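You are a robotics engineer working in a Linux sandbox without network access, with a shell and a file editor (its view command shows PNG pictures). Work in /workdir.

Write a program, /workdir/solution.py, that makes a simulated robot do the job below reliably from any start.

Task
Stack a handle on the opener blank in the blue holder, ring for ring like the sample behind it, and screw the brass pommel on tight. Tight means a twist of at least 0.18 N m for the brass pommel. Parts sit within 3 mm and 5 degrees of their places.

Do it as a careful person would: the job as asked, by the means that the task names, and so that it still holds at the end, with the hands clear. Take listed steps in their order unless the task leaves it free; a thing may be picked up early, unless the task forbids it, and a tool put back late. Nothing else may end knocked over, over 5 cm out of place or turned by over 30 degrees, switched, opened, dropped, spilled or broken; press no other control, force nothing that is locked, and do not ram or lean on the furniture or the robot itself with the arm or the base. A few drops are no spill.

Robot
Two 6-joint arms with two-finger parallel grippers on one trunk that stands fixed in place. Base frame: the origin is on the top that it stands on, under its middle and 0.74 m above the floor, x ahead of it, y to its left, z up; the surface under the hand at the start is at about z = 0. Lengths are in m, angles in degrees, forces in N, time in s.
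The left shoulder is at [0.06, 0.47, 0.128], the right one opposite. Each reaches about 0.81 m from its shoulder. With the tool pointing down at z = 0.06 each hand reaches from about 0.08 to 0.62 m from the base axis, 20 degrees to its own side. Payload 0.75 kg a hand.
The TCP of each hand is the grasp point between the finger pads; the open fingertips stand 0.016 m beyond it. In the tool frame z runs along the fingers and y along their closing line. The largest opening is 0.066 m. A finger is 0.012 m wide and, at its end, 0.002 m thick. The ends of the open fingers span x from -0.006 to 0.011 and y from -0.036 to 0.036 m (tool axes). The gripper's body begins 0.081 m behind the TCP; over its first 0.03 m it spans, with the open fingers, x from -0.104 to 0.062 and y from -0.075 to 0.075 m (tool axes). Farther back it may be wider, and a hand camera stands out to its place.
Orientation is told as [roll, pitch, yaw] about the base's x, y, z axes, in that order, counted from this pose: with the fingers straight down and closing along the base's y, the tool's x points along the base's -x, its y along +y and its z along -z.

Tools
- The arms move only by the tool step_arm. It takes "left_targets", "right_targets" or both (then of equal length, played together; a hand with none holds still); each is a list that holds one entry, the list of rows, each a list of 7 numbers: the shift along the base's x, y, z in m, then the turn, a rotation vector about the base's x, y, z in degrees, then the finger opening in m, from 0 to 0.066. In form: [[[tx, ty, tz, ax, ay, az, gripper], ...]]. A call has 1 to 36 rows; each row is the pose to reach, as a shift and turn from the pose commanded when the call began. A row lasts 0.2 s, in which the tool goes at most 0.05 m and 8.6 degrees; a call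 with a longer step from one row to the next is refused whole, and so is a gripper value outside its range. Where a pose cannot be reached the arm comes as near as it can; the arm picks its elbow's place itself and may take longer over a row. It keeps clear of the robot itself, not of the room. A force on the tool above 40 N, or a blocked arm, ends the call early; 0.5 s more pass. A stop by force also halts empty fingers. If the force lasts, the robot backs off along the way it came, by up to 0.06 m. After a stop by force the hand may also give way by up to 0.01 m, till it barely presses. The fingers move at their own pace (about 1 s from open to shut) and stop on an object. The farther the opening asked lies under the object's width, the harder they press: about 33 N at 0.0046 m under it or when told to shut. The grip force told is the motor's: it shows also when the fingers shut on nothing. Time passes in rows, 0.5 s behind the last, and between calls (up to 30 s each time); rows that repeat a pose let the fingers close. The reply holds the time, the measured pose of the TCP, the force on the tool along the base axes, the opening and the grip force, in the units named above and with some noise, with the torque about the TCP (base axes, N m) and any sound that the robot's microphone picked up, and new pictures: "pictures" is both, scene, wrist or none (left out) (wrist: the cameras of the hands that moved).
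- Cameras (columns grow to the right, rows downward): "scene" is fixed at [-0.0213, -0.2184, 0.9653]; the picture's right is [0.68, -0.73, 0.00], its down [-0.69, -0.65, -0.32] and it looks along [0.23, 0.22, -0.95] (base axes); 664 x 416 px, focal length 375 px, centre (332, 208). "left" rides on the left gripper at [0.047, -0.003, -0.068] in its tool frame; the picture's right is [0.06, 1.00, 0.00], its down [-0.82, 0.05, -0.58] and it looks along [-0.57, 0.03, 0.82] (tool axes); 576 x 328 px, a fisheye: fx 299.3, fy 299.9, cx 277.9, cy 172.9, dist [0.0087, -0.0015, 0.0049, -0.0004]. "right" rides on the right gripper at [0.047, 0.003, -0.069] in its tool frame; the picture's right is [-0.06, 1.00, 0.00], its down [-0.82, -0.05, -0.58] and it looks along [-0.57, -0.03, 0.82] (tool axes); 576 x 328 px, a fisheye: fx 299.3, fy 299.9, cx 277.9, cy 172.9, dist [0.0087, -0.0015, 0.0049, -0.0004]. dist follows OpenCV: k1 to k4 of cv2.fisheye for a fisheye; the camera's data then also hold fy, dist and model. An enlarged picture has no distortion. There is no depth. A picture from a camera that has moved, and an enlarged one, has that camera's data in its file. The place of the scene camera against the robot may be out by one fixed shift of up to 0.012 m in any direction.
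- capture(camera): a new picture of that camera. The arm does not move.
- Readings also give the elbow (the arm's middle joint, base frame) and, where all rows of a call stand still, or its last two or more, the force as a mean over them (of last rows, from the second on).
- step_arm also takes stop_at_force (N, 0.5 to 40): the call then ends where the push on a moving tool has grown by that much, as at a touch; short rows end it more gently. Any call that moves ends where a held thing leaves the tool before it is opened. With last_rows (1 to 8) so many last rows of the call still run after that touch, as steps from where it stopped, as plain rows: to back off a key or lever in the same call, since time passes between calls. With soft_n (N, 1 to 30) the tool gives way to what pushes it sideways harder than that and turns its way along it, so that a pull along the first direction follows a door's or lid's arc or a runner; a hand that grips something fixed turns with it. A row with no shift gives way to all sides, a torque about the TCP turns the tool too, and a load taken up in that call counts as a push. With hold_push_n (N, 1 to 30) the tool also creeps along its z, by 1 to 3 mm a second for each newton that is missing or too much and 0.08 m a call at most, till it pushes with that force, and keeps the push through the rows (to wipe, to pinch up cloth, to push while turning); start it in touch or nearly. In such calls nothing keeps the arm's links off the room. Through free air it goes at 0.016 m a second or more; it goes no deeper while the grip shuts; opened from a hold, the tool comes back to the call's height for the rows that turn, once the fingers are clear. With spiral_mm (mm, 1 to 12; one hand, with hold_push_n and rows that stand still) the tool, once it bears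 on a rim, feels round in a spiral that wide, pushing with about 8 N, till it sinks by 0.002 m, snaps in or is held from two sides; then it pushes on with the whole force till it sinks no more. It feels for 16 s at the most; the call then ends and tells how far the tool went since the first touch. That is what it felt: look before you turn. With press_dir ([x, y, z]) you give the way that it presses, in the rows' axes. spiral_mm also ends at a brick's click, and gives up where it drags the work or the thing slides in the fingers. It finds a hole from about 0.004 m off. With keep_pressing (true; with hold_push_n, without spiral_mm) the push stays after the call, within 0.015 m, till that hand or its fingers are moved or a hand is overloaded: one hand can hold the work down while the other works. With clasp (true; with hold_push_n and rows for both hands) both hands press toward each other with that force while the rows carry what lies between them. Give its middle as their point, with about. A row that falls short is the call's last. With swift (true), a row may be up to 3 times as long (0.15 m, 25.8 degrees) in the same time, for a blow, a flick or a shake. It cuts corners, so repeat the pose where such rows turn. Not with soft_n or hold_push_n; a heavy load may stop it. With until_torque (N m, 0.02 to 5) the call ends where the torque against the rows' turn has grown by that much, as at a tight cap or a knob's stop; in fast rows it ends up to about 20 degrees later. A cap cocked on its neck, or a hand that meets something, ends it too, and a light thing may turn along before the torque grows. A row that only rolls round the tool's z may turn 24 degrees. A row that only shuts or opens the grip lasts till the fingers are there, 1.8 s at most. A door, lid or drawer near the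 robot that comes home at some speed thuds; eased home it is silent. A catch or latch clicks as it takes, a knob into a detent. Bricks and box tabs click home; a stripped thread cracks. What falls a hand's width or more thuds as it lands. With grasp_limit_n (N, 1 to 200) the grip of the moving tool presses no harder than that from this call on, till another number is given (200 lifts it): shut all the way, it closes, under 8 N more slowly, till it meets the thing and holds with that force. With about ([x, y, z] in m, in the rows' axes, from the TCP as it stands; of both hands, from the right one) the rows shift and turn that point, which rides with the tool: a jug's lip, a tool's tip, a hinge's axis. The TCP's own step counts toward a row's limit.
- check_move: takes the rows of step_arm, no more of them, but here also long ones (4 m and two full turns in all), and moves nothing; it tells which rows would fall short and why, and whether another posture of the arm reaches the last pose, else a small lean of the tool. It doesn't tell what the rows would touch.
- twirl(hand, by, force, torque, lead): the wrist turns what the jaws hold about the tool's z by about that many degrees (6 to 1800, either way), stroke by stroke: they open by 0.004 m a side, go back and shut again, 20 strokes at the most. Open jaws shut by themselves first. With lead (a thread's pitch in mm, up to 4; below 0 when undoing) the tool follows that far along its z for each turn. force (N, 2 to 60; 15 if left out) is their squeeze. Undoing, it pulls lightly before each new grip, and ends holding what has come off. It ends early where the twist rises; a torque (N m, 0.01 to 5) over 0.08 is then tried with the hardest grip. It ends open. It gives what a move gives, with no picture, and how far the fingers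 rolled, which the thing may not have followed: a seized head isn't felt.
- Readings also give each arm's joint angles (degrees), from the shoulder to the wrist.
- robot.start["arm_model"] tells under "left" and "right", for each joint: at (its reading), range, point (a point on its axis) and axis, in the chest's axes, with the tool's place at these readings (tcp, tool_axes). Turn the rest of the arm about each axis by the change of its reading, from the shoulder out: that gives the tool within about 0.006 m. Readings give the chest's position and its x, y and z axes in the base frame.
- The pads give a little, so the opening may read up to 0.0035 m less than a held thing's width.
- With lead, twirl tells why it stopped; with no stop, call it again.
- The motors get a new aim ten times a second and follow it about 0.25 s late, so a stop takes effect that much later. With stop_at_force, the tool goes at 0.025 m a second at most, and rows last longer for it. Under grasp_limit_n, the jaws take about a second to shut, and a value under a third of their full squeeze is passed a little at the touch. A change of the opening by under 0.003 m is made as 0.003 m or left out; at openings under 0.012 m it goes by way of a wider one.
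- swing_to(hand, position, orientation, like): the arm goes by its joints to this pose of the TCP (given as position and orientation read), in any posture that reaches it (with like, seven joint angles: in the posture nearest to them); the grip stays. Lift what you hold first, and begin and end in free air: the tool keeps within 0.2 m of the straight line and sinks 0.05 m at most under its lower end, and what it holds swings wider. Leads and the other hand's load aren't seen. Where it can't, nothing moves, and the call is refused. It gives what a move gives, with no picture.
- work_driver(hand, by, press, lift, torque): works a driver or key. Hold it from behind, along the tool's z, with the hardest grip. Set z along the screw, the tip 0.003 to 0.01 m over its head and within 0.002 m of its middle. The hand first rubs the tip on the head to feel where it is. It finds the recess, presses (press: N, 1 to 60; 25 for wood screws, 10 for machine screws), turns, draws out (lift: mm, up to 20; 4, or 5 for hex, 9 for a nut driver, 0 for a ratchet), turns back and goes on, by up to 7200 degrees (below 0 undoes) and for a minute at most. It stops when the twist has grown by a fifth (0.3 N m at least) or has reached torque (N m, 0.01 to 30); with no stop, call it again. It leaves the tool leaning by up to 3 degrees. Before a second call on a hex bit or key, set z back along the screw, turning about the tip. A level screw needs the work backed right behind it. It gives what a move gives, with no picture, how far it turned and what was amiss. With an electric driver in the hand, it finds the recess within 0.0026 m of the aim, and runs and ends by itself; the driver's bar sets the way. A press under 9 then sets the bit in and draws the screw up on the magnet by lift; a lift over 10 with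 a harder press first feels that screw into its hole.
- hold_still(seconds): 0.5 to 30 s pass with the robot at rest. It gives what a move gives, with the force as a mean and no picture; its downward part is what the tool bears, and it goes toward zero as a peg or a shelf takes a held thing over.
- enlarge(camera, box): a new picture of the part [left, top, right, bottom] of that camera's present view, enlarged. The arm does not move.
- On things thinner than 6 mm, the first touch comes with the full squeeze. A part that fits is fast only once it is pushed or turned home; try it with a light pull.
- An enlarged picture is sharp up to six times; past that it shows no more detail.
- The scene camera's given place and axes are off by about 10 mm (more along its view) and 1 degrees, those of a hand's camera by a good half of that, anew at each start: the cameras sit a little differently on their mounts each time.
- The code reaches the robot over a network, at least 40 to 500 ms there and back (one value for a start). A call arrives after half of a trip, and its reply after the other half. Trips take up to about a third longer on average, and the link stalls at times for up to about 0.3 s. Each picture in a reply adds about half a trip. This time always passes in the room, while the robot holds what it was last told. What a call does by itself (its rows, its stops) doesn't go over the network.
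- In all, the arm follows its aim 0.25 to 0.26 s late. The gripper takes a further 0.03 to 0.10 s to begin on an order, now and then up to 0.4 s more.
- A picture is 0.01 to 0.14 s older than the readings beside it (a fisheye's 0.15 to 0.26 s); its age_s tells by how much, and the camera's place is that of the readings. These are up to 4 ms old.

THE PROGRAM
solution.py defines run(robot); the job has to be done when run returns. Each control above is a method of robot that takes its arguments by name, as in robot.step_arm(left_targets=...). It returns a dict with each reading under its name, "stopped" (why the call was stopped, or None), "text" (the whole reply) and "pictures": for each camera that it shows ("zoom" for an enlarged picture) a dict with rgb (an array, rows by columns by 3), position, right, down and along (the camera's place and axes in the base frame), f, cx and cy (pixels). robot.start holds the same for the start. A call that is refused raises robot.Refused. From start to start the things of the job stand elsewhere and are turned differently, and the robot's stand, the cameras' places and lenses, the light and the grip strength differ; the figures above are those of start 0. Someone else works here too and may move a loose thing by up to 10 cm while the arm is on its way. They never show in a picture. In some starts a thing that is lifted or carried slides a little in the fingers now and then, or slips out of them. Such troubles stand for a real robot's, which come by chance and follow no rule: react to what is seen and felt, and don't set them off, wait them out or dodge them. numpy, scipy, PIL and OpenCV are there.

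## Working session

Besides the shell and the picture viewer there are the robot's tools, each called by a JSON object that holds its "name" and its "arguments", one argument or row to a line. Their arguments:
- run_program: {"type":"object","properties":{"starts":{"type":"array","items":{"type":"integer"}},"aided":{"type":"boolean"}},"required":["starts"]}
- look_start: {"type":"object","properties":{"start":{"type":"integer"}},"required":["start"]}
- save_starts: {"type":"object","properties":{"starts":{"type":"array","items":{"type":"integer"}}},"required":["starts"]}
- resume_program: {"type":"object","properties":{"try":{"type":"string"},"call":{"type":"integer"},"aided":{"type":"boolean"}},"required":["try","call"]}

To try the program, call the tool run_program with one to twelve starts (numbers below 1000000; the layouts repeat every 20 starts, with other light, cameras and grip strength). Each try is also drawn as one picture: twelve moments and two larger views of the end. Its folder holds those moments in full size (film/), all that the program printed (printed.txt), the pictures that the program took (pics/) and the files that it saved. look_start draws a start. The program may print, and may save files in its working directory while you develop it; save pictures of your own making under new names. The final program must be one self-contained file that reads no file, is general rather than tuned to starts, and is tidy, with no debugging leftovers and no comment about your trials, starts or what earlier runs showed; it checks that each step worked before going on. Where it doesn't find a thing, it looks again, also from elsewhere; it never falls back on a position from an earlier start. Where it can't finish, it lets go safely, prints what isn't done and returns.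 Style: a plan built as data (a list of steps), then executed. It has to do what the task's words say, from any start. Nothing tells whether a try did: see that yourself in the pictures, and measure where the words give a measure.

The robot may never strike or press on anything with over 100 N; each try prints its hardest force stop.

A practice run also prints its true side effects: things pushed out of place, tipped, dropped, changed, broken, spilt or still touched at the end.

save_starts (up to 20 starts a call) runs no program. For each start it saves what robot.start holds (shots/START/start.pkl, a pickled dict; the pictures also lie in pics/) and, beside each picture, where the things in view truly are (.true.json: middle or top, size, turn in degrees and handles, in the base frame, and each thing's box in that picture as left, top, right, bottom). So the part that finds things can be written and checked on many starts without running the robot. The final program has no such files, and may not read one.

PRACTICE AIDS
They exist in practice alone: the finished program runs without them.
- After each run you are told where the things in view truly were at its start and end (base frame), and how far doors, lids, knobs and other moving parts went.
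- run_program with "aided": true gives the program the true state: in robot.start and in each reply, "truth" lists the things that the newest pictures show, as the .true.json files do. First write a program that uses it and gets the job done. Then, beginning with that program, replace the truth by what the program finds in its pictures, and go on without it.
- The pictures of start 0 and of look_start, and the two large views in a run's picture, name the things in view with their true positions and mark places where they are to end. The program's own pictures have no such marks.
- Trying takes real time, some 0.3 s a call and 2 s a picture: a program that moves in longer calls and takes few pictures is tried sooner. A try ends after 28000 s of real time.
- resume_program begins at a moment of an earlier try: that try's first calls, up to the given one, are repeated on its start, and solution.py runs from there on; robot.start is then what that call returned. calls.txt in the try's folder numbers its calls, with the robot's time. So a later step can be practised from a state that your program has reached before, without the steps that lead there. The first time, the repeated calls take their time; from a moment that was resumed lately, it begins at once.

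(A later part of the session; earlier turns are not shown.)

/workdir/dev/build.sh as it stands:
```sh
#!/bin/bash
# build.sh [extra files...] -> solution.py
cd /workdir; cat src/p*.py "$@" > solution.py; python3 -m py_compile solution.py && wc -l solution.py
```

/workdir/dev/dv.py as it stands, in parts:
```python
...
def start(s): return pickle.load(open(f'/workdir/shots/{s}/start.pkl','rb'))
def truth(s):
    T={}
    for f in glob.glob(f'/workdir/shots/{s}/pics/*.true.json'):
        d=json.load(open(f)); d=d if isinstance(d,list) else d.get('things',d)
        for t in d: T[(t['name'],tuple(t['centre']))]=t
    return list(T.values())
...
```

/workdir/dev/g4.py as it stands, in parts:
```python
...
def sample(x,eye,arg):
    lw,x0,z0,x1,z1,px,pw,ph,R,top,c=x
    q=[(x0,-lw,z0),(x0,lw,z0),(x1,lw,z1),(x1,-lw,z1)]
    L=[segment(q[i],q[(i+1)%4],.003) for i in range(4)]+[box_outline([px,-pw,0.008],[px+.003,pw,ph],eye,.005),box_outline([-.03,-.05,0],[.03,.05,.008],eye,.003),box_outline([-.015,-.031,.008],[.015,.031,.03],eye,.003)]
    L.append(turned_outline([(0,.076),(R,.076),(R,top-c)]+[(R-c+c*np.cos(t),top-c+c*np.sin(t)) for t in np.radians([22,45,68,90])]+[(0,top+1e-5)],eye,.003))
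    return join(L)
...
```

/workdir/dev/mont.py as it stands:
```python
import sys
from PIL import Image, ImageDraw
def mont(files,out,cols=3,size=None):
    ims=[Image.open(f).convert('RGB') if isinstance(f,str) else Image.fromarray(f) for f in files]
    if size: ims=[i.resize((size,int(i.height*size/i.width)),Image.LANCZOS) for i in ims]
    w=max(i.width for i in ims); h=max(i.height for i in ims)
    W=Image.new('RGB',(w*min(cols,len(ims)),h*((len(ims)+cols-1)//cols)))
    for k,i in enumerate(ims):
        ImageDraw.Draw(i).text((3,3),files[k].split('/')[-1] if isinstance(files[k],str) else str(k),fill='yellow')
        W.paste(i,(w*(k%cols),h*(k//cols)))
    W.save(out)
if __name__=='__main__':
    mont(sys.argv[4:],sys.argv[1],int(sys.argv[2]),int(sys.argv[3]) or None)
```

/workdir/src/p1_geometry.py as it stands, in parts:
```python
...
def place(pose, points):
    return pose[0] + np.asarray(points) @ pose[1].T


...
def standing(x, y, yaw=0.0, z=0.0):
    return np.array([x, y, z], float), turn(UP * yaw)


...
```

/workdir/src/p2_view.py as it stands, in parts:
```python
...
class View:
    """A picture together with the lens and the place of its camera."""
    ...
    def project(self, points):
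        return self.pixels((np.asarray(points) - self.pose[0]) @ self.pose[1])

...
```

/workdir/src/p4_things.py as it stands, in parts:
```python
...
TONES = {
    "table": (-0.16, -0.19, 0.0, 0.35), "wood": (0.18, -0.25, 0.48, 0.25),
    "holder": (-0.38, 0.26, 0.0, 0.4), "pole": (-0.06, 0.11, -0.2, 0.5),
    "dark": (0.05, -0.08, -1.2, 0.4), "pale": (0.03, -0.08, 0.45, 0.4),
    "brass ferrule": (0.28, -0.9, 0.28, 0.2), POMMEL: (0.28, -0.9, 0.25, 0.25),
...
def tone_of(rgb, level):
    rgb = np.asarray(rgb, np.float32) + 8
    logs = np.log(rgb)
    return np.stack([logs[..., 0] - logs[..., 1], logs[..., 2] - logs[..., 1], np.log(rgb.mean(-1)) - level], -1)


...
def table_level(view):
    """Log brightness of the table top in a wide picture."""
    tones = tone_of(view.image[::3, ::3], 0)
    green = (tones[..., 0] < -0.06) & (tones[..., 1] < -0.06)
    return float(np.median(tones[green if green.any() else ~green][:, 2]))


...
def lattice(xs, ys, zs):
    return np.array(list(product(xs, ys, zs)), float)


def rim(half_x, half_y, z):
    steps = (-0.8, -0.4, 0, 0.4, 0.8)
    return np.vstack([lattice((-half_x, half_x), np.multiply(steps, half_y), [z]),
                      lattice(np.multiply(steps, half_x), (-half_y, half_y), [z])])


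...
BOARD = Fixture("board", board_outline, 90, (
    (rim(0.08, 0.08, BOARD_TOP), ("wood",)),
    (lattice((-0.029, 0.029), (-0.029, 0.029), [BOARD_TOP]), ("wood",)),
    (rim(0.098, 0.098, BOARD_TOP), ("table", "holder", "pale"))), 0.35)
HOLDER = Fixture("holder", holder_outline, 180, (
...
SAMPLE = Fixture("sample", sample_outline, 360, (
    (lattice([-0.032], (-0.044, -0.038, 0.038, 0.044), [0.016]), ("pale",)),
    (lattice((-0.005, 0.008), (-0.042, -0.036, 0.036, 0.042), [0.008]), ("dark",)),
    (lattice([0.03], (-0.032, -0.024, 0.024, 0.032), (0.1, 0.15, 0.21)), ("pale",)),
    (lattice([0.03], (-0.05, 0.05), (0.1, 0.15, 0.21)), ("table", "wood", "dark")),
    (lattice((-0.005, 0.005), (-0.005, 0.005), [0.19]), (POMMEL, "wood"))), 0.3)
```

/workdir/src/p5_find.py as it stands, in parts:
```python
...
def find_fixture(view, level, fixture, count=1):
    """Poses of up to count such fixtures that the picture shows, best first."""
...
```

```bash
cd /workdir; cat src/p8_survey.py
```

```text
# ---------------------------------------------------------------- looking round

@dataclass
class Sighting:
    """A fixture's pose in a hand camera's frame, with the weight of its six coordinates."""
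    arm: Arm
    q: np.ndarray
    fixture: Fixture
    relative: tuple
    weight: np.ndarray


class Survey:
    """Moves the arms clear of what is known, looks, and keeps the bench and the arms' errors up to date."""

    def __init__(self, robot):
        self.robot = robot
        self.arms = [Arm(robot, side) for side in ("left", "right")]
        self.bench = Bench([arm.told.shoulder for arm in self.arms])
        self.scene_level = table_level(View(robot.start["pictures"]["scene"]))
        self.sightings = []
        self.errors = np.zeros((2, len(Arm.ERROR_SPREAD)))

    def travel(self, arm, goal, opening=None, hold=1):
        """Take an arm to these joint angles by the shortest way that clears everything."""
        for other in self.arms:
            if other is not arm and goal is not arm.home:
                self.park(other)
        arm.opening = arm.opening if opening is None else opening
        obstacles, gap = self.bench.obstacles(), max(arm.gap, arm.opening)
        heights = (0, 0.08, 0.14, 0.2, 0.255, 0.29) if self.sightings else (0.3,)
        ways = [arm.rows_along([arm.q, arm.lifted(arm.q, first), arm.lifted(goal, last), goal])
                for first, last in product(heights, repeat=2)]
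        best = None
        for way in sorted(ways, key=len):
            fine = np.vstack([arm.q, *(np.linspace(a, b, 4)[1:] for a, b in zip([arm.q, *way], way))])
            room = clearance(arm.body(fine, gap, arm.load), obstacles)
            gone = np.r_[0, np.cumsum(np.linalg.norm(np.diff(arm.linkage.forward(fine)[0], axis=0), axis=1))]
            wanted = np.minimum(room[0] + 0.15 * gone, room[-1] + 0.15 * (gone[-1] - gone)).clip(max=0.025)
            lack = (wanted - room).max()
            if best is None or lack < best[0]:
                best = lack, way
            if lack < 0.002:
                break
        if best[0] > 0.015:
            raise Setback(f"the {arm.side} arm has no free way")
        arm.play(best[1], hold, free=hold > 0)
        if np.abs(arm.q - goal).max() > np.radians(12):
            raise Setback(f"the {arm.side} arm fell short of its goal")

    def park(self, arm):
        if np.abs(arm.q - arm.home).max() > np.radians(12):
            self.travel(arm, arm.home, hold=0)

    def viewpoint(self, arm, point, distance, yaws, tilts=(0, -10, 10, 20, 30)):
        """Joint angles that show a point above the open fingertips, or None."""
        obstacles = self.bench.obstacles()
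        sight = arm.mount[0] + distance * arm.mount[1] @ unit(np.array([0, -0.17, 1]))
        for yaw, tilt in product(yaws, tilts):
            axes = attitude(yaw, tilt)
            q = arm.linkage.inverse((point - axes @ sight, axes))
            if arm.can_take(q) and clearance(arm.body(q, WIDE_OPEN), obstacles)[0] > 0.035:
                return q
        return None

    def nearest_arms(self, point):
        return sorted(self.arms, key=lambda arm: norm(point - arm.told.shoulder))

    def overlook(self, arm, point, distance=0.38, turned=0, half_width=160):
        """A wide picture of a point from above, or None where the arm can't show it."""
        yaws = arm.bearing(point) + turned + np.array([0, 20, -20, 45, -45])
        q = self.viewpoint(arm, point, distance, yaws)
        if q is None:
            return None
        self.travel(arm, q, WIDE_OPEN, hold=2)
        return arm.look(point, half_width)

    def scene(self):
        for arm in self.arms:
            self.park(arm)
        return View(self.robot.capture(camera="scene")["pictures"]["scene"])

    def sight(self, arm, view, fixture, near=None):
        """Find a fixture in a hand's picture and learn the arm's errors from it; its pose, or None."""
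        poses = find_fixture(view, arm.level, fixture, 2)
        poses = [pose for pose in poses if near is None or norm(pose[0] - near[0]) < 0.12]
        if not poses:
            return None
        sight = unit(poses[0][0] - view.pose[0])
        starts = [view.align(fixture.outline, nudged(poses[0], np.r_[depth * sight, 0, 0, yaw]), 0.012)
                  for depth, yaw in product((-0.016, -0.008, 0, 0.008, 0.016), (-0.05, 0, 0.05))]
        fit = max((view.fit(fixture.outline, pose, [0.01] * 3 + [0.04] * 3, (10, 8, 6, 4, 4, 3, 2, 2))
                   for pose, _ in sorted(starts, key=lambda start: -start[1])[:3]), key=lambda fit: fit.support)
        if fit.support < 0.35 or fit.seen < 0.5:
            return None
        lever = np.eye(6)
        lever[:3, 3:] = np.cross(np.eye(3), fit.pose[0] - view.pose[0]).T
        spread = (np.linalg.inv(0.1 * fit.information + np.eye(6))
                  + lever @ np.diag(np.square([0.0007] * 3 + [0.002] * 3)) @ lever.T)
        if fixture is not HOLDER:
            spread += np.diag([1, 1, 0, 0, 0, 1])
        relative = compose(invert(view.pose), fit.pose)
        self.sightings.append(Sighting(arm, arm.q, fixture, relative, np.linalg.cholesky(np.linalg.inv(spread)).T))
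        self.calibrate()
        view.pose = arm.camera
        position, axes = compose(view.pose, relative)
        return standing(*position[:2], np.radians(heading(axes[:, 0])))

    def calibrate(self):
        """Choose the arms' errors so that all fixtures stand level on the table and the holder in one place."""
        def residuals(flat):
            errors = flat.reshape(self.errors.shape)
            models = {arm: arm.with_errors(own * Arm.ERROR_SPREAD) for arm, own in zip(self.arms, errors)}
            poses = [compose(compose(models[s.arm][0].forward(s.q), models[s.arm][1]), s.relative) for s in self.sightings]
            holders = [pose for pose, s in zip(poses, self.sightings) if s.fixture is HOLDER]
            rows = [flat]
            for pose, s in zip(poses, self.sightings):
                same = holders if s.fixture is HOLDER else [pose]
                x, y, _ = np.mean([other[0] for other in same], axis=0)
                facing = sum(other[1][:, 0] * np.sign(other[1][:, 0] @ pose[1][:, 0]) for other in same)
                rows.append(s.weight @ difference(pose, standing(x, y, np.radians(heading(facing)))))
            return np.concatenate(rows)

        solution = least_squares(residuals, self.errors.ravel(), loss="soft_l1", f_scale=2.5, max_nfev=8, ftol=1e-3)
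        self.errors = solution.x.reshape(self.errors.shape)
        for arm, own in zip(self.arms, self.errors):
            arm.linkage, arm.mount = arm.with_errors(own * Arm.ERROR_SPREAD)

    def sweep(self, first):
        """Wide pictures from either hand: of these points, then of the whole table."""
        others = [np.array([x, y, 0]) for x, y in product((0.25, 0.42, 0.1), (0, 0.22, -0.22))]
        for point in [*first, *others]:
            for arm in self.nearest_arms(point):
                view = self.overlook(arm, point, 0.42)
                if view is not None:
                    yield arm, view
                    break

    def seat_cameras(self):
        for arm in self.arms:
            if not arm.seat_camera(View(self.robot.start["pictures"][arm.side])):
                self.travel(arm, arm.lifted(arm.home + [0.4 * np.sign(-arm.told.shoulder[1]), 0, 0, 0, 0, 0], 0.3), WIDE_OPEN, 2)
                if not arm.seat_camera(View(self.robot.capture(camera=arm.side)["pictures"][arm.side])):
                    raise Setback(f"the {arm.side} camera doesn't show its fingers")

    def find_fixtures(self):
        """Place the boards, the holder and the sample roughly."""
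        bench = self.bench

        def search(view, level):
            for pose in find_fixture(view, level, BOARD, 2):
                if len(bench.boards) < 2 and all(norm(pose[0] - board[0]) > 0.15 for board in bench.boards):
                    bench.boards.append(pose)
            bench.holder = bench.holder or next(iter(find_fixture(view, level, HOLDER)), None)
            bench.sample = bench.sample or next(iter(find_fixture(view, level, SAMPLE)), None)
            if bench.holder is not None:
                bench.tip = bench.holder[0] + ROD_TOP * UP
            return len(bench.boards) == 2 and bench.holder is not None and bench.sample is not None

        if search(self.scene(), self.scene_level):
            return
        between = [np.mean([board[0] for board in bench.boards], axis=0)] if bench.boards else []
        if not any(search(view, arm.level) for arm, view in self.sweep(between)):
            raise Setback("the boards, the holder and the sample aren't all to be seen")

    def note_parts(self, arm, view, point, within):
        """Bring the list of parts up to date with what a hand's picture shows round a point."""
        bench = self.bench
        bench.cover(view)
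        area = np.array([point[:2] - within, point[:2] + within])
        found = [identify(view, arm.level, spot, bench) for spot in spot_parts(view, arm.level, area, 0.021)]
        found = [part for part, fit in found if part is not None and fit.seen > 0.6 and fit.support > 0.25]

        def stays(part):
            round_it = view.project(part.pose[0] + lattice((-0.015, 0.015), (-0.015, 0.015), [0]))
            in_view = view.shows(round_it).all() and np.abs(part.pose[0] - point)[:2].max() < within - 0.015
            return not in_view and all(norm((part.pose[0] - other.pose[0])[:2]) > 0.02 for other in found)

        bench.parts = [*filter(stays, bench.parts), *found]

    def survey_board(self, index, arm, distance, turned):
        board = self.bench.boards[index]
        view = self.overlook(arm, board[0], distance, turned)
        pose = view and self.sight(arm, view, BOARD, board)
        if pose is None:
            return False
        self.bench.boards[index], arm.level = pose, table_level(view)
        self.note_parts(arm, view, pose[0], 0.2)
        return True

    def survey_holder(self, arm, turned):
        bench = self.bench
        view = self.overlook(arm, bench.holder[0], 0.38, turned, 70)
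        pose = view and self.sight(arm, view, HOLDER, bench.holder)
        if pose is None:
            return False
        bench.holder, bench.tip = pose, pose[0] + ROD_TOP * UP
        return True

    def survey_with(self, side):
        """Show an arm its board from two sides, and the holder."""
        arm = next(arm for arm in self.arms if arm.side == side)
        index = int(np.argmin([norm(board[0] - arm.told.shoulder) for board in self.bench.boards]))
        for look, ways in ((lambda way: self.survey_board(index, arm, *way), [(0.38, -35), (0.42, 0), (0.38, 60)]),
                           (lambda way: self.survey_holder(arm, way), [0, 50, -50]),
                           (lambda way: self.survey_board(index, arm, *way), [(0.29, 35), (0.35, 35), (0.38, -60)])):
            if not any(map(look, ways)):
                raise Setback(f"the {side} hand's camera doesn't find its board or the holder")

    def face(self, pose, turned):
        """A hand's picture of an upright handle from the front, or None."""
        middle = pose[0] + 0.125 * UP
        yaws = heading(pose[1][:, 0]) + turned + np.array([0, 15, -15, 30, -30])
        for arm in self.nearest_arms(middle):
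            q = self.viewpoint(arm, middle, 0.26, yaws, (30, 20, 10))
            if q is not None:
                self.travel(arm, q, WIDE_OPEN, hold=2)
                return arm, arm.look(middle, 135)
        return None, None
```

```bash
cd /workdir; cat src/p9_hands.py; cat dev/t1.py dev/rec.py dev/dv.py dev/f1.py
```

```text
# ---------------------------------------------------------------- handling the parts

RING_TILTS = (20, 26, 32, 38, 45)
BACK_OFF = 0.035


@dataclass
class Grasp:
    cost: float
    arm: Arm
    part: Part
    pose: tuple
    opening: float

    @property
    def hover(self):
        return shifted(self.pose, -BACK_OFF * self.pose[1][:, 2])


def holds(kind, tilts):
    """Ways to have a part between the pads: cost, the tool's tilt, and the part's middle in its frame."""
    half = HEIGHT[kind] / 2
    flank = np.linspace(-half, 0.001 if kind == POMMEL else half, 21)
    ways = []
    for tilt, deep in product(tilts, np.arange(0.003, 0.0225, 0.0015)):
        for across in (0.0005,) if tilt == 0 else (0.004, 0.007):
            x, z = across - flank * np.sin(np.radians(tilt)), deep - flank * np.cos(np.radians(tilt))
            low, high, _ = finger_section(FINGERTIP - z)
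            touch = ((z < FINGERTIP) & (x > low) & (x < high)).mean() * np.ptp(flank)
            overhang = (FINGERTIP - deep) * np.cos(np.radians(tilt)) - half
            if touch > 0.0028 and overhang < (-0.002 if tilt == 0 else 0.006):
                cost = (2 * (1 - touch / np.ptp(flank)) + 60 * max(0, overhang - 0.002)
                        + 0.3 * (across > 0.005) + abs(tilt - tilts[0]) / 12)
                ways.append((cost, tilt, np.array([across, 0, deep])))
    return ways


def upright(load, yaw):
    """The tool's attitude, at this heading, that stands a held part upright."""
    axes = attitude(yaw, 0)
    return swing(axes @ load.axis, UP) @ axes


def underside(load):
    return load.pose[0] - load.axis * HEIGHT[load.kind] / 2


def carrying(load, axes, point):
    """The tool's pose that has the middle of the held part's underside at this point."""
    return point - axes @ underside(load), axes


class Hands(Survey):
    """Takes parts up and puts them on the rod."""

    def rod_approach(self, arm, load):
        """The heading at which an arm best brings a load to the rod, and where it hovers to see both; or None."""
        obstacles, tip = self.bench.obstacles(), self.bench.tip
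        for elbow, turned, aside in product(np.radians([42, 28]), (0, 15, -15, 30, -30, 50, -50, 90, -90), (0, 0.01)):
            yaw = arm.bearing(tip) + turned
            axes = upright(load, yaw)
            eye = axes @ (arm.mount[0] - underside(load))
            above = max(0.012, (0.02 - aside) * eye[2] / max(0.02, norm(eye[:2]) - RADIUS))
            hover = carrying(load, axes, tip + above * UP - aside * unit(eye * [1, 1, 0]))
            q = np.array([arm.linkage.inverse(pose) for pose in (hover, carrying(load, axes, tip - 0.004 * UP))])
            if arm.can_take(q).all() and q[0, 2] > elbow and clearance(arm.body(q[0], 0.03), obstacles)[0] > 0.008:
                return yaw, hover
        return None

    def rod_tilts(self, arm, kind, tilts):
        """Those of these tilts with which an arm can bring such a part to the rod."""
        loads = [Part(kind, (np.array([0.002, 0, 0.01]), attitude(0, tilt).T)) for tilt in tilts]
        return [tilt for tilt, load in zip(tilts, loads) if self.rod_approach(arm, load)]

    def best_grasp(self, arm, part, tilts, all_tilts):
        """The cheapest grasp of a part that the arm can take without touching anything else, or None."""
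        centre, level = part.pose[0], abs(part.axis[2]) > 0.99
        supports = np.array(self.bench.supports(centre, 0.004)) + HEIGHT[part.kind] / 2
        error = centre[2] - supports[np.abs(supports - centre[2]).argmin()]
        error = UP * error * (level and abs(error) < 0.005)
        first_yaw = arm.bearing(centre) if level else heading(part.axis)
        axes = [part.axis] if level or part.kind == POMMEL else [part.axis, -part.axis]
        options = []
        for axis, yaw in product(axes, first_yaw + np.arange(0, 360, 12)):
            frames = {tilt: swing(UP, axis) @ attitude(yaw, tilt) for tilt in tilts}
            awkward = {tilt: abs((heading(-frame[:, 0]) - arm.bearing(centre) + 180) % 360 - 180) / 100
                       for tilt, frame in frames.items()}
            options += [(cost + awkward[tilt] + dearer, centre - error - frames[tilt] @ middle, frames[tilt], opening)
                        for cost, tilt, middle in self.holds[part.kind, all_tilts] if tilt in tilts and frames[tilt][2, 2] < -0.5
                        for dearer, opening in ((0, 0.042), (0.4, 0.034))]
        options.sort(key=lambda option: option[0])
        obstacles, best = self.bench.obstacles(without=part), None
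        for first in range(0, len(options), 80):
            if best is not None and best.cost < options[first][0] + 0.1:
                break
            costs, positions, frames, openings = map(np.array, zip(*options[first:first + 80]))
            q, q_mid, q_hover = (arm.linkage.inverse((positions - back * frames[..., 2], frames))
                                 for back in (0, 0.012, BACK_OFF))
            for opening in np.unique(openings):
                rows = np.flatnonzero((openings == opening) & arm.can_take(q) & arm.can_take(q_hover))
                if len(rows):
                    room = np.min([clearance(arm.body(at[rows], gap), obstacles) - spare for at, gap, spare in (
                        (q, opening, 0), (q, 2 * RADIUS, 0), (q_mid, opening, 0), (q_hover, opening, 0.004))], axis=0)
                    total = np.where(room > 0, costs[rows] + 500 * np.maximum(0, 0.0033 - room), np.inf)
                    k = rows[total.argmin()]
                    if total.min() < (np.inf if best is None else best.cost):
                        best = Grasp(total.min(), arm, part, (positions[k] + error, frames[k]), opening)
        return best

    def inspect(self, arm, part):
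        """Measure a part from close by; if it is gone or is something else, say so."""
        bench = self.bench
        view = arm.look(part.pose[0], 105)
        bench.cover(view)
        area = np.array([part.pose[0][:2] - 0.05, part.pose[0][:2] + 0.05])
        spots = sorted(spot_parts(view, arm.level, area, part.top), key=lambda spot: norm(spot - part.pose[0]))
        bench.parts.remove(part)
        for spot in spots[:3]:
            found, fit = identify(view, arm.level, spot, bench)
            if found is None or fit.seen < 0.5:
                continue
            if found.doubt[part.kind] < 25:
                found, fit = self.refine(view, found, fit)
            if fit.support > 0.35:
                bench.parts = [other for other in bench.parts if norm((other.pose[0] - found.pose[0])[:2]) > 0.02] + [found]
                if found.kind == part.kind:
                    return found
        raise Setback(f"the {part.kind} isn't where it was")

    def refine(self, view, part, fit):
        """Fit a part more freely; one that doesn't stand level shows by a better fit at a slant."""
        outline = part_outline(part.kind)
        level = view.fit(outline, fit.pose, [0.01, 0.01, 0.004, 0.01, 0.01, 0.001], (12, 8, 6, 4, 3, 2, 2),
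                         prior=(fit.pose[0], np.eye(3)))
        return replace(part, pose=(level.pose[0], np.eye(3))), level

    def pick(self, grasp, tilts, all_tilts):
        arm = grasp.arm
        for _ in range(4):
            self.travel(arm, arm.linkage.inverse(grasp.hover), grasp.opening)
            part = self.inspect(arm, grasp.part)
            grasp = self.best_grasp(arm, part, tilts, all_tilts)
            if grasp is None:
                raise Setback(f"the {part.kind} can't be reached as it lies")
            change = difference(grasp.hover, arm.tool)
            if norm(change[:3]) < 0.014 and norm(change[3:]) < np.radians(15):
                break
        else:
            raise Setback(f"the {part.kind} doesn't keep its place")
        middle = place(invert(grasp.pose), part.pose[0])
        near = shifted(grasp.pose, 0.002 * UP)
        arm.opening = grasp.opening
        arm.slide(shifted(grasp.pose, -0.018 * grasp.pose[1][:, 2]), near, step=0.009, hold=1)
        try:
            if not arm.settle(near, middle, 0.0015, 0.0012):
                raise Setback(f"the fingers didn't get down to the {part.kind}")
            arm.steer(grasp.pose, middle)
            arm.jaws(0)
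            if not 0.021 < arm.gap < 0.028:
                raise Setback(f"the fingers didn't close on the {part.kind}")
        except Setback:
            arm.jaws(grasp.opening)
            arm.slide(grasp.hover)
            raise
        position, axes = compose(invert(arm.tool), part.pose)
        axis = axes[:, 2] * (1 if part.kind == POMMEL else -np.sign(axes[2, 2]))
        arm.load = Part(part.kind, (position * [1, 0, 1], swing(UP, axis)))
        self.bench.parts.remove(part)
        arm.slide(shifted(arm.tool, 0.03 * UP), step=0.01)

    def measure_load(self, arm, view):
        """Find how the part now lies in the fingers."""
        outline, expected = part_outline(arm.load.kind), compose(arm.tool, arm.load.pose)
        best = None
        for pitch, depth in product((0, 0.2, -0.2, 0.45, -0.45), (0, 0.004, -0.004)):
            start = nudged(expected, np.r_[depth * unit(expected[0] - view.pose[0]), pitch * arm.tool[1][:, 1]])
            fit = view.fit(outline, view.align(outline, start, 0.008)[0], [0.003] * 3 + [0.1] * 3, (12, 8, 6, 4, 3, 2, 2))
            if best is None or fit.support > best.support + 0.02:
                best = fit
            if best.support > 0.6:
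                break
        if best.support < 0.3:
            raise Setback(f"the {arm.load.kind} doesn't show in the fingers")
        arm.load = replace(arm.load, pose=compose(invert(arm.tool), best.pose))
        view.cover(place(best.pose, outline(place(invert(best.pose), view.pose[0]))[0]), 2)

    def measure_tip(self, view):
        """Find the rod's end; the blank has some play in its holder."""
        bench = self.bench
        outline, sight = tip_outline(ROD_TOP - bench.stack_top), unit(bench.tip - view.pose[0])
        fits = []
        for depth in (0, 0.005, -0.005):
            start, _ = view.align(outline, (bench.tip + depth * sight, np.eye(3)), 0.012)
            fits.append(view.fit(outline, start, [0.01, 0.01, 0.002, 0.01, 0.01, 0.001], (8, 6, 4, 3, 2, 2),
                                 prior=(np.r_[start[0][:2], ROD_TOP], np.eye(3))))
        best = max(fits, key=lambda fit: fit.support)
        if best.support < 0.3 or best.seen < 0.7:
            raise Setback("the rod's end doesn't show")
        bench.tip = best.pose[0]

    def line_up(self, arm):
        """Bring the held part just over the rod's end; return the tool's attitude there."""
        bench = self.bench
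        for look in range(3):
            approach = self.rod_approach(arm, arm.load)
            if approach is None:
                raise Setback(f"the {arm.load.kind} can't be brought to the rod as it is held")
            yaw, hover = approach
            change = difference(hover, arm.tool)
            if look and norm(change[:3]) < 0.012 and norm(change[3:]) < np.radians(5):
                break
            self.travel(arm, arm.linkage.inverse(hover), hold=2)
            view = arm.look((bench.tip + place(arm.tool, arm.load.pose[0])) / 2, 100)
            self.measure_load(arm, view)
            self.measure_tip(view)
        axes = upright(arm.load, yaw)
        near = carrying(arm.load, axes, bench.tip + 0.004 * UP)
        arm.slide(shifted(near, 0.005 * UP), near, step=0.007, hold=1, free=True)
        if not arm.settle(near, underside(arm.load), 0.0007, 0.002):
            raise Setback(f"the {arm.load.kind} doesn't come to rest over the rod")
        return axes

    def thread(self, arm):
        """Put the held ring on the rod, lower it to the stack and let it go."""
        bench, load = self.bench, arm.load
        axes = self.line_up(arm)
        load = arm.load
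        entered = carrying(load, axes, bench.tip - 0.0055 * UP)
        arm.slide(entered, step=0.004, hold=1)
        if arm.miss(entered, underside(load))[2] > 0.003:
            arm.slide(shifted(entered, 0.02 * UP))
            raise Setback(f"the {load.kind} caught on the rod's end")
        heights = np.arange(bench.stack_top + 0.002, ROD_TOP - 0.005, 0.001)
        foot = bench.holder[0]
        points = foot + (bench.tip - foot) * heights[:, None] / ROD_TOP
        q = arm.linkage.inverse((points - axes @ underside(load), np.tile(axes, (len(points), 1, 1))))
        barred = ~arm.can_take(q) | (clearance(arm.body(q, 0.022), bench.obstacles()) < 0.002)
        if not barred[-1]:
            lowest = np.flatnonzero(barred).max(initial=-1) + 1
            arm.slide(carrying(load, axes, points[lowest]), step=0.011)
        arm.jaws(0.04)
        arm.load = None
        view = arm.look(np.r_[bench.tip[:2], bench.stack_top + HEIGHT[load.kind]], 90)
        bench.stacked.append(load.kind)
        arm.slide(shifted(arm.tool, 0.035 * unit(axes[:, 0] * [1, 1, 0]) + 0.012 * UP), step=0.02)

def run(robot):
    J=Hands(robot); J.holds={(k,RING_TILTS):holds(k,RING_TILTS) for k in RINGS}
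    J.seat_cameras(); J.find_fixtures()
    for side in('left','right'): J.survey_with(side)
    arm,view=J.face(J.bench.sample,0); J.bench.sample=J.sight(arm,view,SAMPLE,J.bench.sample) or J.bench.sample
    print(np.round(J.errors*Arm.ERROR_SPREAD*1000,1)); print([(p.kind,np.round(p.pose[0],3).tolist()) for p in J.bench.parts])
    for kind in ['brass ferrule','black spacer','maple sleeve']:
        G=[]
        for arm in J.arms:
            tl=J.rod_tilts(arm,kind,RING_TILTS)
            G+=[(g,tl) for p in J.bench.parts if p.kind==kind for g in [J.best_grasp(arm,p,tl,RING_TILTS)] if g]
        g,tl=min(G,key=lambda g:g[0].cost); print(kind,g.arm.side,g.cost,tl)
        J.pick(g,tl,RING_TILTS); J.thread(g.arm)

import pickle as _pk, time as _tm, traceback as _tb
class _Rec:
    def __init__(s,r): s._r=r; s.start=r.start; s.Refused=r.Refused; s.log=[('start',{},s._slim(r.start))]
    def _slim(s,r):
        r=dict(r); r['pictures']={c:{**{k:v for k,v in p.items() if k!='rgb'},'png':cv2.imencode('.png',p['rgb'])[1]} for c,p in (r.get('pictures') or {}).items()}; return r
    def __getattr__(s,n):
        def f(**k):
            try: r=getattr(s._r,n)(**k)
            except s.Refused as e: s.log.append((n,k,{'refused':str(e)})); raise
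            s.log.append((n,k,s._slim(r))); return r
        return f
_run=run
def run(robot):
    r=_Rec(robot)
    try: _run(r)
    except Exception: _tb.print_exc()
    finally: _pk.dump(r.log,open('log.pkl','wb'))
import sys,pickle,glob,json,time
sys.path.insert(0,'/workdir/dev')
from mont import mont
for f in sorted(glob.glob('/workdir/src/p*.py')): exec(compile(open(f).read(),f,'exec'))
np.set_printoptions(precision=4,suppress=True,linewidth=220)
def load(run):
    log=pickle.load(open(glob.glob(f'/workdir/runs/{run}*/log.pkl')[0],'rb'))
    for n,k,r in log:
        for p in (r.get('pictures') or {}).values():
            if 'png' in p: p['rgb']=cv2.imdecode(p.pop('png'),1)
    return log
class End(BaseException): pass
class Replay:
    class Refused(Exception): pass
    def __init__(s,log): s.log=log; s.start=log[0][2]; s.i=0
    def __getattr__(s,n):
        def f(**k):
            s.i+=1
            if s.i>=len(s.log) or s.log[s.i][0]!=n: raise End(f'{s.i} {n}')
            if 'refused' in s.log[s.i][2]: raise s.Refused(s.log[s.i][2]['refused'])
            return s.log[s.i][2]
        return f
def pics(log): return [(i,c,p) for i,(n,k,r) in enumerate(log) for c,p in (r.get('pictures') or {}).items()]
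def start(s): return pickle.load(open(f'/workdir/shots/{s}/start.pkl','rb'))
def truth(s):
    T={}
    for f in glob.glob(f'/workdir/shots/{s}/pics/*.true.json'):
        d=json.load(open(f)); d=d if isinstance(d,list) else d.get('things',d)
        for t in d: T[(t['name'],tuple(t['centre']))]=t
    return list(T.values())
def draw(v,uv,col=(255,0,255),scale=1,im=None):
    im=cv2.resize(v.image.astype(np.uint8),None,fx=scale,fy=scale,interpolation=cv2.INTER_CUBIC) if im is None else im
    for x in uv:
        if np.abs(x).max()<5000: cv2.circle(im,tuple(int(k) for k in np.round((x+.5)*scale-.5)),1 if scale>1 else 0,col,-1)
    return im
def crop(im,uv,pad=20,size=500):
    c=(uv.min(0)+uv.max(0))/2; h=(uv.max(0)-uv.min(0)).max()/2+pad; k=size/2/h
    M=np.array([[k,0,size/2-k*c[0]],[0,k,size/2-k*c[1]]]); return cv2.warpAffine(im,M,(size,size),flags=cv2.INTER_CUBIC),uv*k+M[:,2]
def show(v,outline,pose,size=500,pad=20,col=(255,0,255)):
    uv=v.trace(outline,pose)[1]; ins=uv[((uv>0)&(uv<v.size)).all(1)]
    im,_=crop(v.image.astype(np.uint8),ins,pad,size); c=(ins.min(0)+ins.max(0))/2; k=size/2/((ins.max(0)-ins.min(0)).max()/2+pad)
    for x in (uv-c)*k+size/2:
        if np.abs(x).max()<5000: cv2.circle(im,tuple(int(round(t)) for t in x),1,col,-1)
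    return im
def fitdims(D,model,x,sig,reaches=(6,6,4,4,3,3,2,2,2)):
    """D: list of [view,pose,spread,arg]; model(x,eye,arg)->outline ; joint refinement"""
    x=np.array(x,float); x0=x.copy(); P0=[d[1] for d in D]; n=len(x)
    for reach in reaches:
        rows=[];rhs=[];W=[]
        for k,(v,pose,sp,arg) in enumerate(D):
            ol=lambda e,x=x:model(x,e,arg); off,uv,nr=v.trace(ol,pose); d,w=v.edges(uv,nr,reach)
            J=np.zeros((len(d),n+6*len(D))); g=((v.project(pose[0]+off+1e-5*np.eye(3)[:,None])-uv)*nr).sum(2).T/1e-5
            J[:,n+6*k:n+6*k+6]=np.c_[g,np.cross(off,g)]
            for i in range(n):
                for e in (1e-7,-1e-7):
                    o2=v.trace(lambda ey:model(x+np.eye(n)[i]*e,ey,arg),pose)[0]
                    if len(o2)==len(off): J[:,i]=((o2-off)*g).sum(1)/e; break
            rows.append(J);rhs.append(d);W.append(w)
        J=np.vstack(rows);d=np.concatenate(rhs);w=np.concatenate(W)
        S=np.diag(1/np.concatenate([np.ones(n)*sig]+[dd[2] for dd in D])**2); e0=np.concatenate([x0-x]+[difference(p,dd[1]) for p,dd in zip(P0,D)]); t=np.zeros(J.shape[1])
        for _ in range(5):
            r=d-J@t; ww=w/(1+(3*r/reach)**2)**2; H=J.T@(J*ww[:,None])+S; t=np.linalg.solve(H,J.T@(ww*d)+S@e0)
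        x=x+t[:n]
        for k,dd in enumerate(D): dd[1]=nudged(dd[1],t[n+6*k:n+6*k+6])
    print('dims',x*1000,'\n  sd',np.sqrt(np.diag(np.linalg.inv(H)))[:n]*1000,'med',np.median(np.abs(r[w>0])))
    return x
from dv import *
import inspect
src=inspect.getsource(find_fixture).replace('found.append(standing(*grid.point((i, j), 0)[:2], yaws[k]))','found.append((*grid.point((i,j),0)[:2].round(3),round(np.degrees(yaws[k])),round(float(scores.max()),2)))').replace('fixture.least_score','.12'); exec(src)
for s in range(20):
    v=View(start(s)['pictures']['scene']); lv=table_level(v); t=time.time()
    r=[find_fixture(v,lv,f,n) for f,n in((BOARD,3),(HOLDER,2),(SAMPLE,2))]
    print(s,*[' '.join('(%.3f %.3f %d: %.2f)'%x for x in a)+' |' for a in r],'%.1fs'%(time.time()-t))
```

```bash
cd /workdir; cat > dev/f3.py <<'E'
from dv import *
for s in range(20):
    v=View(start(s)['pictures']['scene']); lv=table_level(v); T=truth(s)
    out=[]
    for t in T:
        if 'board' in t['name'] or 'tray' in t['name']:
            P=standing(*t['centre'][:2],np.radians(t['yaw']))
            pts=place(P,np.vstack([rim(.07,.07,.009),lattice((-.029,.029),(-.029,.029),[.009])]))
            out.append(np.median(tone_of(v.sample(v.project(pts)),lv),0).round(2))
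    print(s,round(lv,2),*out)
print({t['name'] for t in T})
E
python3 dev/f3.py; cd dev; python3 f1.py
```

```text
0 4.66
1 4.5 [-0.01 -0.21 -0.02]
2 4.54
3 4.65
4 4.38 [ 0.19 -0.29  0.48]
5 4.38
6 4.73
7 4.63
8 4.4 [ 0.04 -0.22  0.14]
9 4.57
10 4.52
11 4.57
12 4.47
13 4.63
14 4.39 [ 0.15 -0.19  0.57]
15 4.81
16 4.26
17 4.41
18 4.5
19 4.55
{'copper ring', 'maple sleeve', 'black spacer', 'yellow spacer', 'blue spacer', 'white spacer', 'brass ferrule', 'brass pommel', 'leather washer', 'red spacer'}
0 (0.402 0.160 36: 0.51) (0.186 -0.236 6: 0.47) | (0.258 -0.020 0: 0.80) (0.338 0.240 72: 0.14) | (0.466 -0.140 10: 0.35) | 0.3s
1 (0.074 -0.224 6: 0.95) (0.186 0.196 30: 0.79) (0.606 -0.304 0: 0.28) | (0.190 0.272 108: 0.14) (0.166 -0.032 78: 0.13) | (0.306 -0.112 0: 0.74) | 0.2s
2 (0.186 -0.240 0: 0.93) (0.126 0.172 0: 0.92) | (0.222 -0.016 0: 0.78) (0.106 0.268 18: 0.14) | (0.438 -0.148 0: 0.71) | 0.2s
3 (0.222 0.108 18: 0.87) (0.278 -0.308 66: 0.33) | (0.298 -0.120 0: 0.74) (0.174 0.200 18: 0.13) | (0.510 -0.248 0: 0.48) | 0.2s
4 (0.314 0.236 36: 0.90) (0.298 -0.200 18: 0.89) | (0.310 0.024 0: 0.72) (0.250 0.312 42: 0.13) | (0.518 -0.104 0: 0.78) | 0.2s
5 (0.270 -0.196 30: 0.92) (0.294 0.216 84: 0.77) | (0.246 0.008 0: 0.77) (0.294 0.316 30: 0.14) | (0.454 -0.120 0: 0.78) | 0.2s
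6 (0.146 0.176 84: 0.49) (0.114 -0.200 60: 0.45) (0.698 -0.388 54: 0.17) | (0.178 -0.052 0: 0.79) (0.142 0.280 48: 0.15) | (0.390 -0.184 0: 0.72) | 0.2s
7 (0.182 -0.148 30: 0.91) (0.118 0.236 18: 0.88) | (0.142 0.084 0: 0.76) (0.142 0.296 72: 0.14) | (0.354 -0.044 0: 0.78) | 0.2s
8 (0.246 -0.192 30: 0.90) (0.174 0.184 0: 0.63) (0.666 0.200 48: 0.16) | (0.226 0.020 174: 0.23) (0.154 0.276 18: 0.15) | (0.394 -0.108 0: 0.86) | 0.2s
9 (0.342 0.200 54: 0.90) (0.202 -0.204 6: 0.72) | (0.258 0.020 0: 0.78) (0.422 0.240 66: 0.15) | (0.466 -0.112 0: 0.35) | 0.2s
10 (0.190 -0.220 36: 0.97) (0.134 0.236 12: 0.93) | (0.174 0.004 0: 0.76) (0.250 -0.304 18: 0.13) | (-0.034 0.140 180: 0.83) | 0.2s
11 (0.386 0.120 72: 0.76) (0.342 -0.236 84: 0.60) | (0.282 -0.040 0: 0.77) (0.394 0.128 162: 0.16) | (0.502 -0.176 0: 0.33) | 0.2s
12 (0.330 0.248 30: 0.95) (0.302 -0.144 0: 0.91) | (0.298 0.052 0: 0.78) (0.270 0.320 42: 0.15) | (0.510 -0.076 0: 0.81) | 0.2s
13 (0.246 -0.124 0: 0.90) (0.182 0.264 60: 0.90) (0.666 -0.332 0: 0.12) | (0.202 0.052 0: 0.77) (0.190 0.352 18: 0.15) | (0.410 -0.076 0: 0.82) | 0.2s
14 (0.182 0.232 36: 0.93) (0.254 -0.168 12: 0.92) | (0.258 0.044 0: 0.71) (0.114 0.256 144: 0.13) | (0.466 -0.084 0: 0.68) | 0.2s
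15 (0.166 0.192 60: 0.40) (0.262 -0.176 0: 0.33) | (0.222 -0.012 0: 0.77) (0.158 0.288 18: 0.14) | (0.434 -0.140 0: 0.80) | 0.2s
16 (0.374 0.160 18: 0.62) (0.170 -0.188 78: 0.40) (0.666 0.048 0: 0.13) | (0.206 -0.012 0: 0.79) (0.386 0.248 162: 0.15) | (-0.078 -0.480 80: 0.16) (0.426 -0.160 350: 0.14) | 0.2s
17 (0.286 -0.060 78: 0.95) (0.310 0.328 54: 0.89) (0.314 -0.184 78: 0.14) | (0.266 0.104 0: 0.71) (0.326 0.416 18: 0.13) | (0.474 -0.028 0: 0.87) | 0.2s
18 (0.118 0.196 18: 0.94) (0.230 -0.240 12: 0.90) (0.662 0.080 0: 0.13) | (0.202 -0.012 0: 0.78) (0.138 0.280 108: 0.14) | (0.418 -0.144 0: 0.79) | 0.2s
19 (0.150 -0.196 84: 0.93) (0.122 0.180 60: 0.92) (0.686 -0.404 42: 0.13) | (0.206 -0.008 0: 0.76) (0.114 0.260 72: 0.13) | (0.414 -0.140 0: 0.82) | 0.2s
```

```bash
cd /workdir; cat > dev/f3.py <<'E'
from dv import *
for s in range(20):
    v=View(start(s)['pictures']['scene']); lv=table_level(v); T=truth(s)
    out=[]
    for P in find_fixture(v,lv,replace(BOARD,least_score=.2),2):
        pts=place(P,np.vstack([rim(.07,.07,.009),lattice((-.029,.029),(-.029,.029),[.009])]))
        out.append(np.median(tone_of(v.sample(v.project(pts)),lv),0).round(2))
        out.append(np.median(tone_of(v.sample(v.project(place(P,rim(.1,.1,0)))),lv),0).round(2))
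    P=find_fixture(v,lv,SAMPLE)
    if P: out+=[np.median(tone_of(v.sample(v.project(place(P[0],SAMPLE.pattern[k][0]))),lv),0).round(2) for k in (0,2)]
    print(s,round(lv,2),*out)
E
python3 dev/f3.py
```

```text
0 4.66 [ 0.16 -0.24  0.28] [-0.19 -0.19 -0.24] [ 0.11 -0.17  0.5 ] [-0.16 -0.14  0.04] [ 0.   -0.03  0.39] [-0.03 -0.06  0.22]
1 4.5 [ 0.16 -0.21  0.57] [-0.15 -0.16 -0.  ] [ 0.17 -0.23  0.54] [-0.18 -0.19 -0.11] [ 0.02 -0.06  0.65] [ 0.01 -0.07  0.18]
2 4.54 [ 0.17 -0.19  0.62] [-0.14 -0.14 -0.02] [ 0.16 -0.19  0.58] [-0.15 -0.14  0.01] [ 0.02 -0.03  0.8 ] [ 0.02 -0.03  0.36]
3 4.65 [ 0.13 -0.19  0.5 ] [-0.2  -0.16  0.02] [ 0.13 -0.18  0.16] [-0.12 -0.13 -0.01] [ 0.   -0.04  0.26] [-0.01 -0.05  0.22]
4 4.38 [ 0.2  -0.3   0.57] [-0.13 -0.26 -0.05] [ 0.19 -0.26  0.65] [-0.1  -0.24  0.07] [ 0.06 -0.12  0.65] [ 0.05 -0.14  0.18]
5 4.38 [ 0.17 -0.28  0.57] [-0.13 -0.27 -0.01] [ 0.17 -0.31  0.5 ] [-0.14 -0.28 -0.11] [ 0.02 -0.1   0.73] [ 0.03 -0.14  0.34]
6 4.73 [ 0.14 -0.15  0.47] [-0.14 -0.15  0.06] [ 0.14 -0.14  0.47] [-0.12 -0.12  0.05] [ 0.02 -0.02  0.57] [ 0.01 -0.04  0.06]
7 4.63 [ 0.13 -0.18  0.53] [-0.12 -0.2  -0.  ] [ 0.13 -0.18  0.52] [-0.15 -0.2  -0.06] [ 0.01 -0.05  0.63] [ 0.02 -0.08  0.28]
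8 4.4 [ 0.16 -0.22  0.61] [-0.2  -0.17 -0.06] [ 0.14 -0.21  0.55] [-0.2  -0.18 -0.07] [ 0.   -0.05  0.76] [-0.   -0.07  0.34]
9 4.57 [ 0.15 -0.24  0.42] [-0.19 -0.2  -0.12] [ 0.15 -0.23  0.47] [-0.16 -0.18 -0.06] [ 0.01 -0.07  0.55] [ 0.01 -0.08  0.07]
10 4.52 [ 0.17 -0.18  0.5 ] [-0.14 -0.14 -0.03] [ 0.17 -0.18  0.55] [-0.12 -0.13 -0.03] [ 0.04 -0.05  0.58] [ 0.04 -0.04  0.09]
11 4.57 [ 0.17 -0.27  0.32] [-0.22 -0.19 -0.22] [ 0.16 -0.25  0.42] [-0.18 -0.16 -0.04] [ 0.   -0.03  0.73] [-0.   -0.03  0.26]
12 4.47 [ 0.16 -0.22  0.5 ] [-0.18 -0.19 -0.13] [ 0.15 -0.21  0.59] [-0.15 -0.16  0.01] [ 0.02 -0.06  0.69] [ 0.01 -0.07  0.29]
13 4.63 [ 0.16 -0.21  0.55] [-0.13 -0.21 -0.  ] [ 0.15 -0.2   0.58] [-0.15 -0.22  0.02] [ 0.02 -0.05  0.68] [ 0.03 -0.09  0.32]
14 4.39 [ 0.15 -0.18  0.59] [-0.19 -0.14  0.02] [ 0.15 -0.19  0.61] [-0.18 -0.13  0.02] [ 0.01 -0.05  0.73] [ 0.   -0.04  0.38]
15 4.81 [ 0.11 -0.19  0.44] [-0.17 -0.2   0.03] [ 0.11 -0.19  0.45] [-0.16 -0.2   0.02] [-0.01 -0.06  0.6 ] [-0.01 -0.08  0.25]
16 4.26 [ 0.23 -0.32  0.54] [-0.14 -0.26 -0.19] [ 0.21 -0.27  0.63] [-0.01 -0.24 -0.08]
17 4.41 [ 0.19 -0.26  0.59] [-0.13 -0.22 -0.01] [ 0.2  -0.28  0.57] [-0.15 -0.25 -0.08] [ 0.04 -0.08  0.75] [ 0.04 -0.1   0.31]
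18 4.5 [ 0.14 -0.22  0.59] [-0.17 -0.21  0.02] [ 0.16 -0.25  0.58] [-0.16 -0.2   0.  ] [ 0.01 -0.06  0.79] [ 0.   -0.09  0.36]
19 4.55 [ 0.17 -0.21  0.59] [-0.13 -0.18  0.05] [ 0.16 -0.2   0.59] [-0.14 -0.18  0.03] [ 0.03 -0.06  0.71] [ 0.03 -0.07  0.33]
```

```bash
cd /workdir; sed -i 's/"wood": (0.18, -0.25, 0.48, 0.25)/"wood": (0.16, -0.215, 0.52, 0.28)/; s/"pale": (0.03, -0.08, 0.45, 0.4)/"pale": (0.01, -0.06, 0.45, 0.4)/' src/p4_things.py; cd dev; python3 f1.py; cd ..; dev/build.sh dev/t1.py dev/rec.py
```

```text
0 (0.182 -0.236 12: 0.62) (0.402 0.160 36: 0.54) | (0.258 -0.020 0: 0.80) (0.338 0.240 72: 0.14) | (0.470 -0.140 0: 0.45) | 0.3s
1 (0.074 -0.224 6: 0.96) (0.186 0.196 30: 0.78) (0.622 -0.284 12: 0.28) | (0.190 0.272 108: 0.14) (0.166 -0.028 78: 0.12) | (0.306 -0.112 0: 0.80) | 0.3s
2 (0.126 0.172 0: 0.94) (0.186 -0.240 0: 0.92) | (0.222 -0.016 0: 0.78) (0.106 0.268 18: 0.14) | (0.434 -0.148 0: 0.76) | 0.3s
3 (0.218 0.108 18: 0.91) (0.278 -0.308 66: 0.37) | (0.298 -0.120 0: 0.74) (0.174 0.200 18: 0.13) | (0.510 -0.248 0: 0.70) | 0.3s
4 (0.314 0.236 36: 0.88) (0.298 -0.200 18: 0.88) (-0.066 0.252 48: 0.13) | (0.310 0.024 0: 0.72) (0.250 0.316 72: 0.13) | (0.518 -0.104 0: 0.85) | 0.3s
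5 (0.270 -0.196 30: 0.91) (0.294 0.216 0: 0.73) | (0.246 0.008 0: 0.77) (0.294 0.316 30: 0.14) | (0.454 -0.120 0: 0.85) | 0.3s
6 (0.118 -0.208 60: 0.97) (0.146 0.180 78: 0.91) (0.698 -0.396 54: 0.17) | (0.178 -0.052 0: 0.79) (0.142 0.280 48: 0.15) | (0.394 -0.180 0: 0.73) | 0.3s
7 (0.118 0.236 18: 0.94) (0.182 -0.148 30: 0.93) | (0.142 0.084 0: 0.76) (0.142 0.296 72: 0.14) | (0.354 -0.044 0: 0.85) | 0.3s
8 (0.246 -0.192 30: 0.89) (0.174 0.184 0: 0.64) (0.666 0.184 48: 0.16) | (0.226 0.020 174: 0.23) (0.154 0.276 18: 0.15) | (0.394 -0.108 0: 0.92) | 0.3s
9 (0.342 0.200 54: 0.91) (0.202 -0.204 6: 0.77) | (0.258 0.020 0: 0.78) (0.422 0.240 66: 0.15) | (0.466 -0.112 0: 0.39) | 0.3s
10 (0.190 -0.220 36: 0.97) (0.134 0.236 12: 0.93) (0.254 0.252 12: 0.13) | (0.174 0.004 0: 0.76) (0.250 -0.304 18: 0.13) | (-0.034 0.140 180: 0.90) | 0.3s
11 (0.386 0.116 72: 0.75) (0.342 -0.232 84: 0.68) | (0.282 -0.040 0: 0.77) (0.394 0.128 162: 0.15) | (0.490 -0.168 0: 0.36) | 0.3s
12 (0.330 0.248 30: 0.94) (0.302 -0.144 0: 0.93) | (0.298 0.052 0: 0.78) (0.270 0.320 42: 0.14) | (0.510 -0.076 0: 0.86) | 0.3s
13 (0.246 -0.128 0: 0.93) (0.182 0.264 60: 0.92) (0.714 0.288 0: 0.12) | (0.202 0.052 0: 0.77) (0.190 0.352 18: 0.15) | (0.410 -0.076 0: 0.87) | 0.3s
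14 (0.182 0.232 36: 0.97) (0.254 -0.168 12: 0.95) | (0.258 0.044 0: 0.71) (0.114 0.256 144: 0.13) | (0.466 -0.088 0: 0.74) | 0.3s
15 (0.254 -0.176 6: 0.89) (0.158 0.196 72: 0.83) | (0.222 -0.012 0: 0.77) (0.158 0.288 18: 0.14) | (0.434 -0.140 0: 0.81) | 0.3s
16 (0.374 0.160 18: 0.60) (0.170 -0.188 78: 0.38) (0.666 0.048 0: 0.13) | (0.206 -0.012 0: 0.79) (0.386 0.248 162: 0.15) | (-0.078 -0.480 80: 0.17) (0.426 -0.160 350: 0.13) | 0.3s
17 (0.286 -0.060 78: 0.94) (0.314 0.328 54: 0.88) (-0.150 0.356 60: 0.16) | (0.266 0.104 0: 0.71) (0.326 0.416 18: 0.13) | (0.470 -0.028 0: 0.91) | 0.3s
18 (0.118 0.196 18: 0.95) (0.230 -0.240 12: 0.92) (0.662 0.080 0: 0.13) | (0.202 -0.012 0: 0.78) (0.138 0.280 108: 0.14) | (0.414 -0.144 0: 0.89) | 0.3s
19 (0.150 -0.196 84: 0.95) (0.122 0.180 60: 0.94) (0.686 -0.432 42: 0.13) | (0.206 -0.008 0: 0.76) (0.114 0.260 72: 0.13) | (0.414 -0.140 0: 0.82) | 0.3s
1432 solution.py
```

```bash
cd /workdir; sed -i 's/("table", "holder", "pale"))), 0.35)/("table", "holder", "pale"))), 0.42)/' src/p4_things.py; dev/build.sh dev/t1.py dev/rec.py
```

```text
1432 solution.py
```

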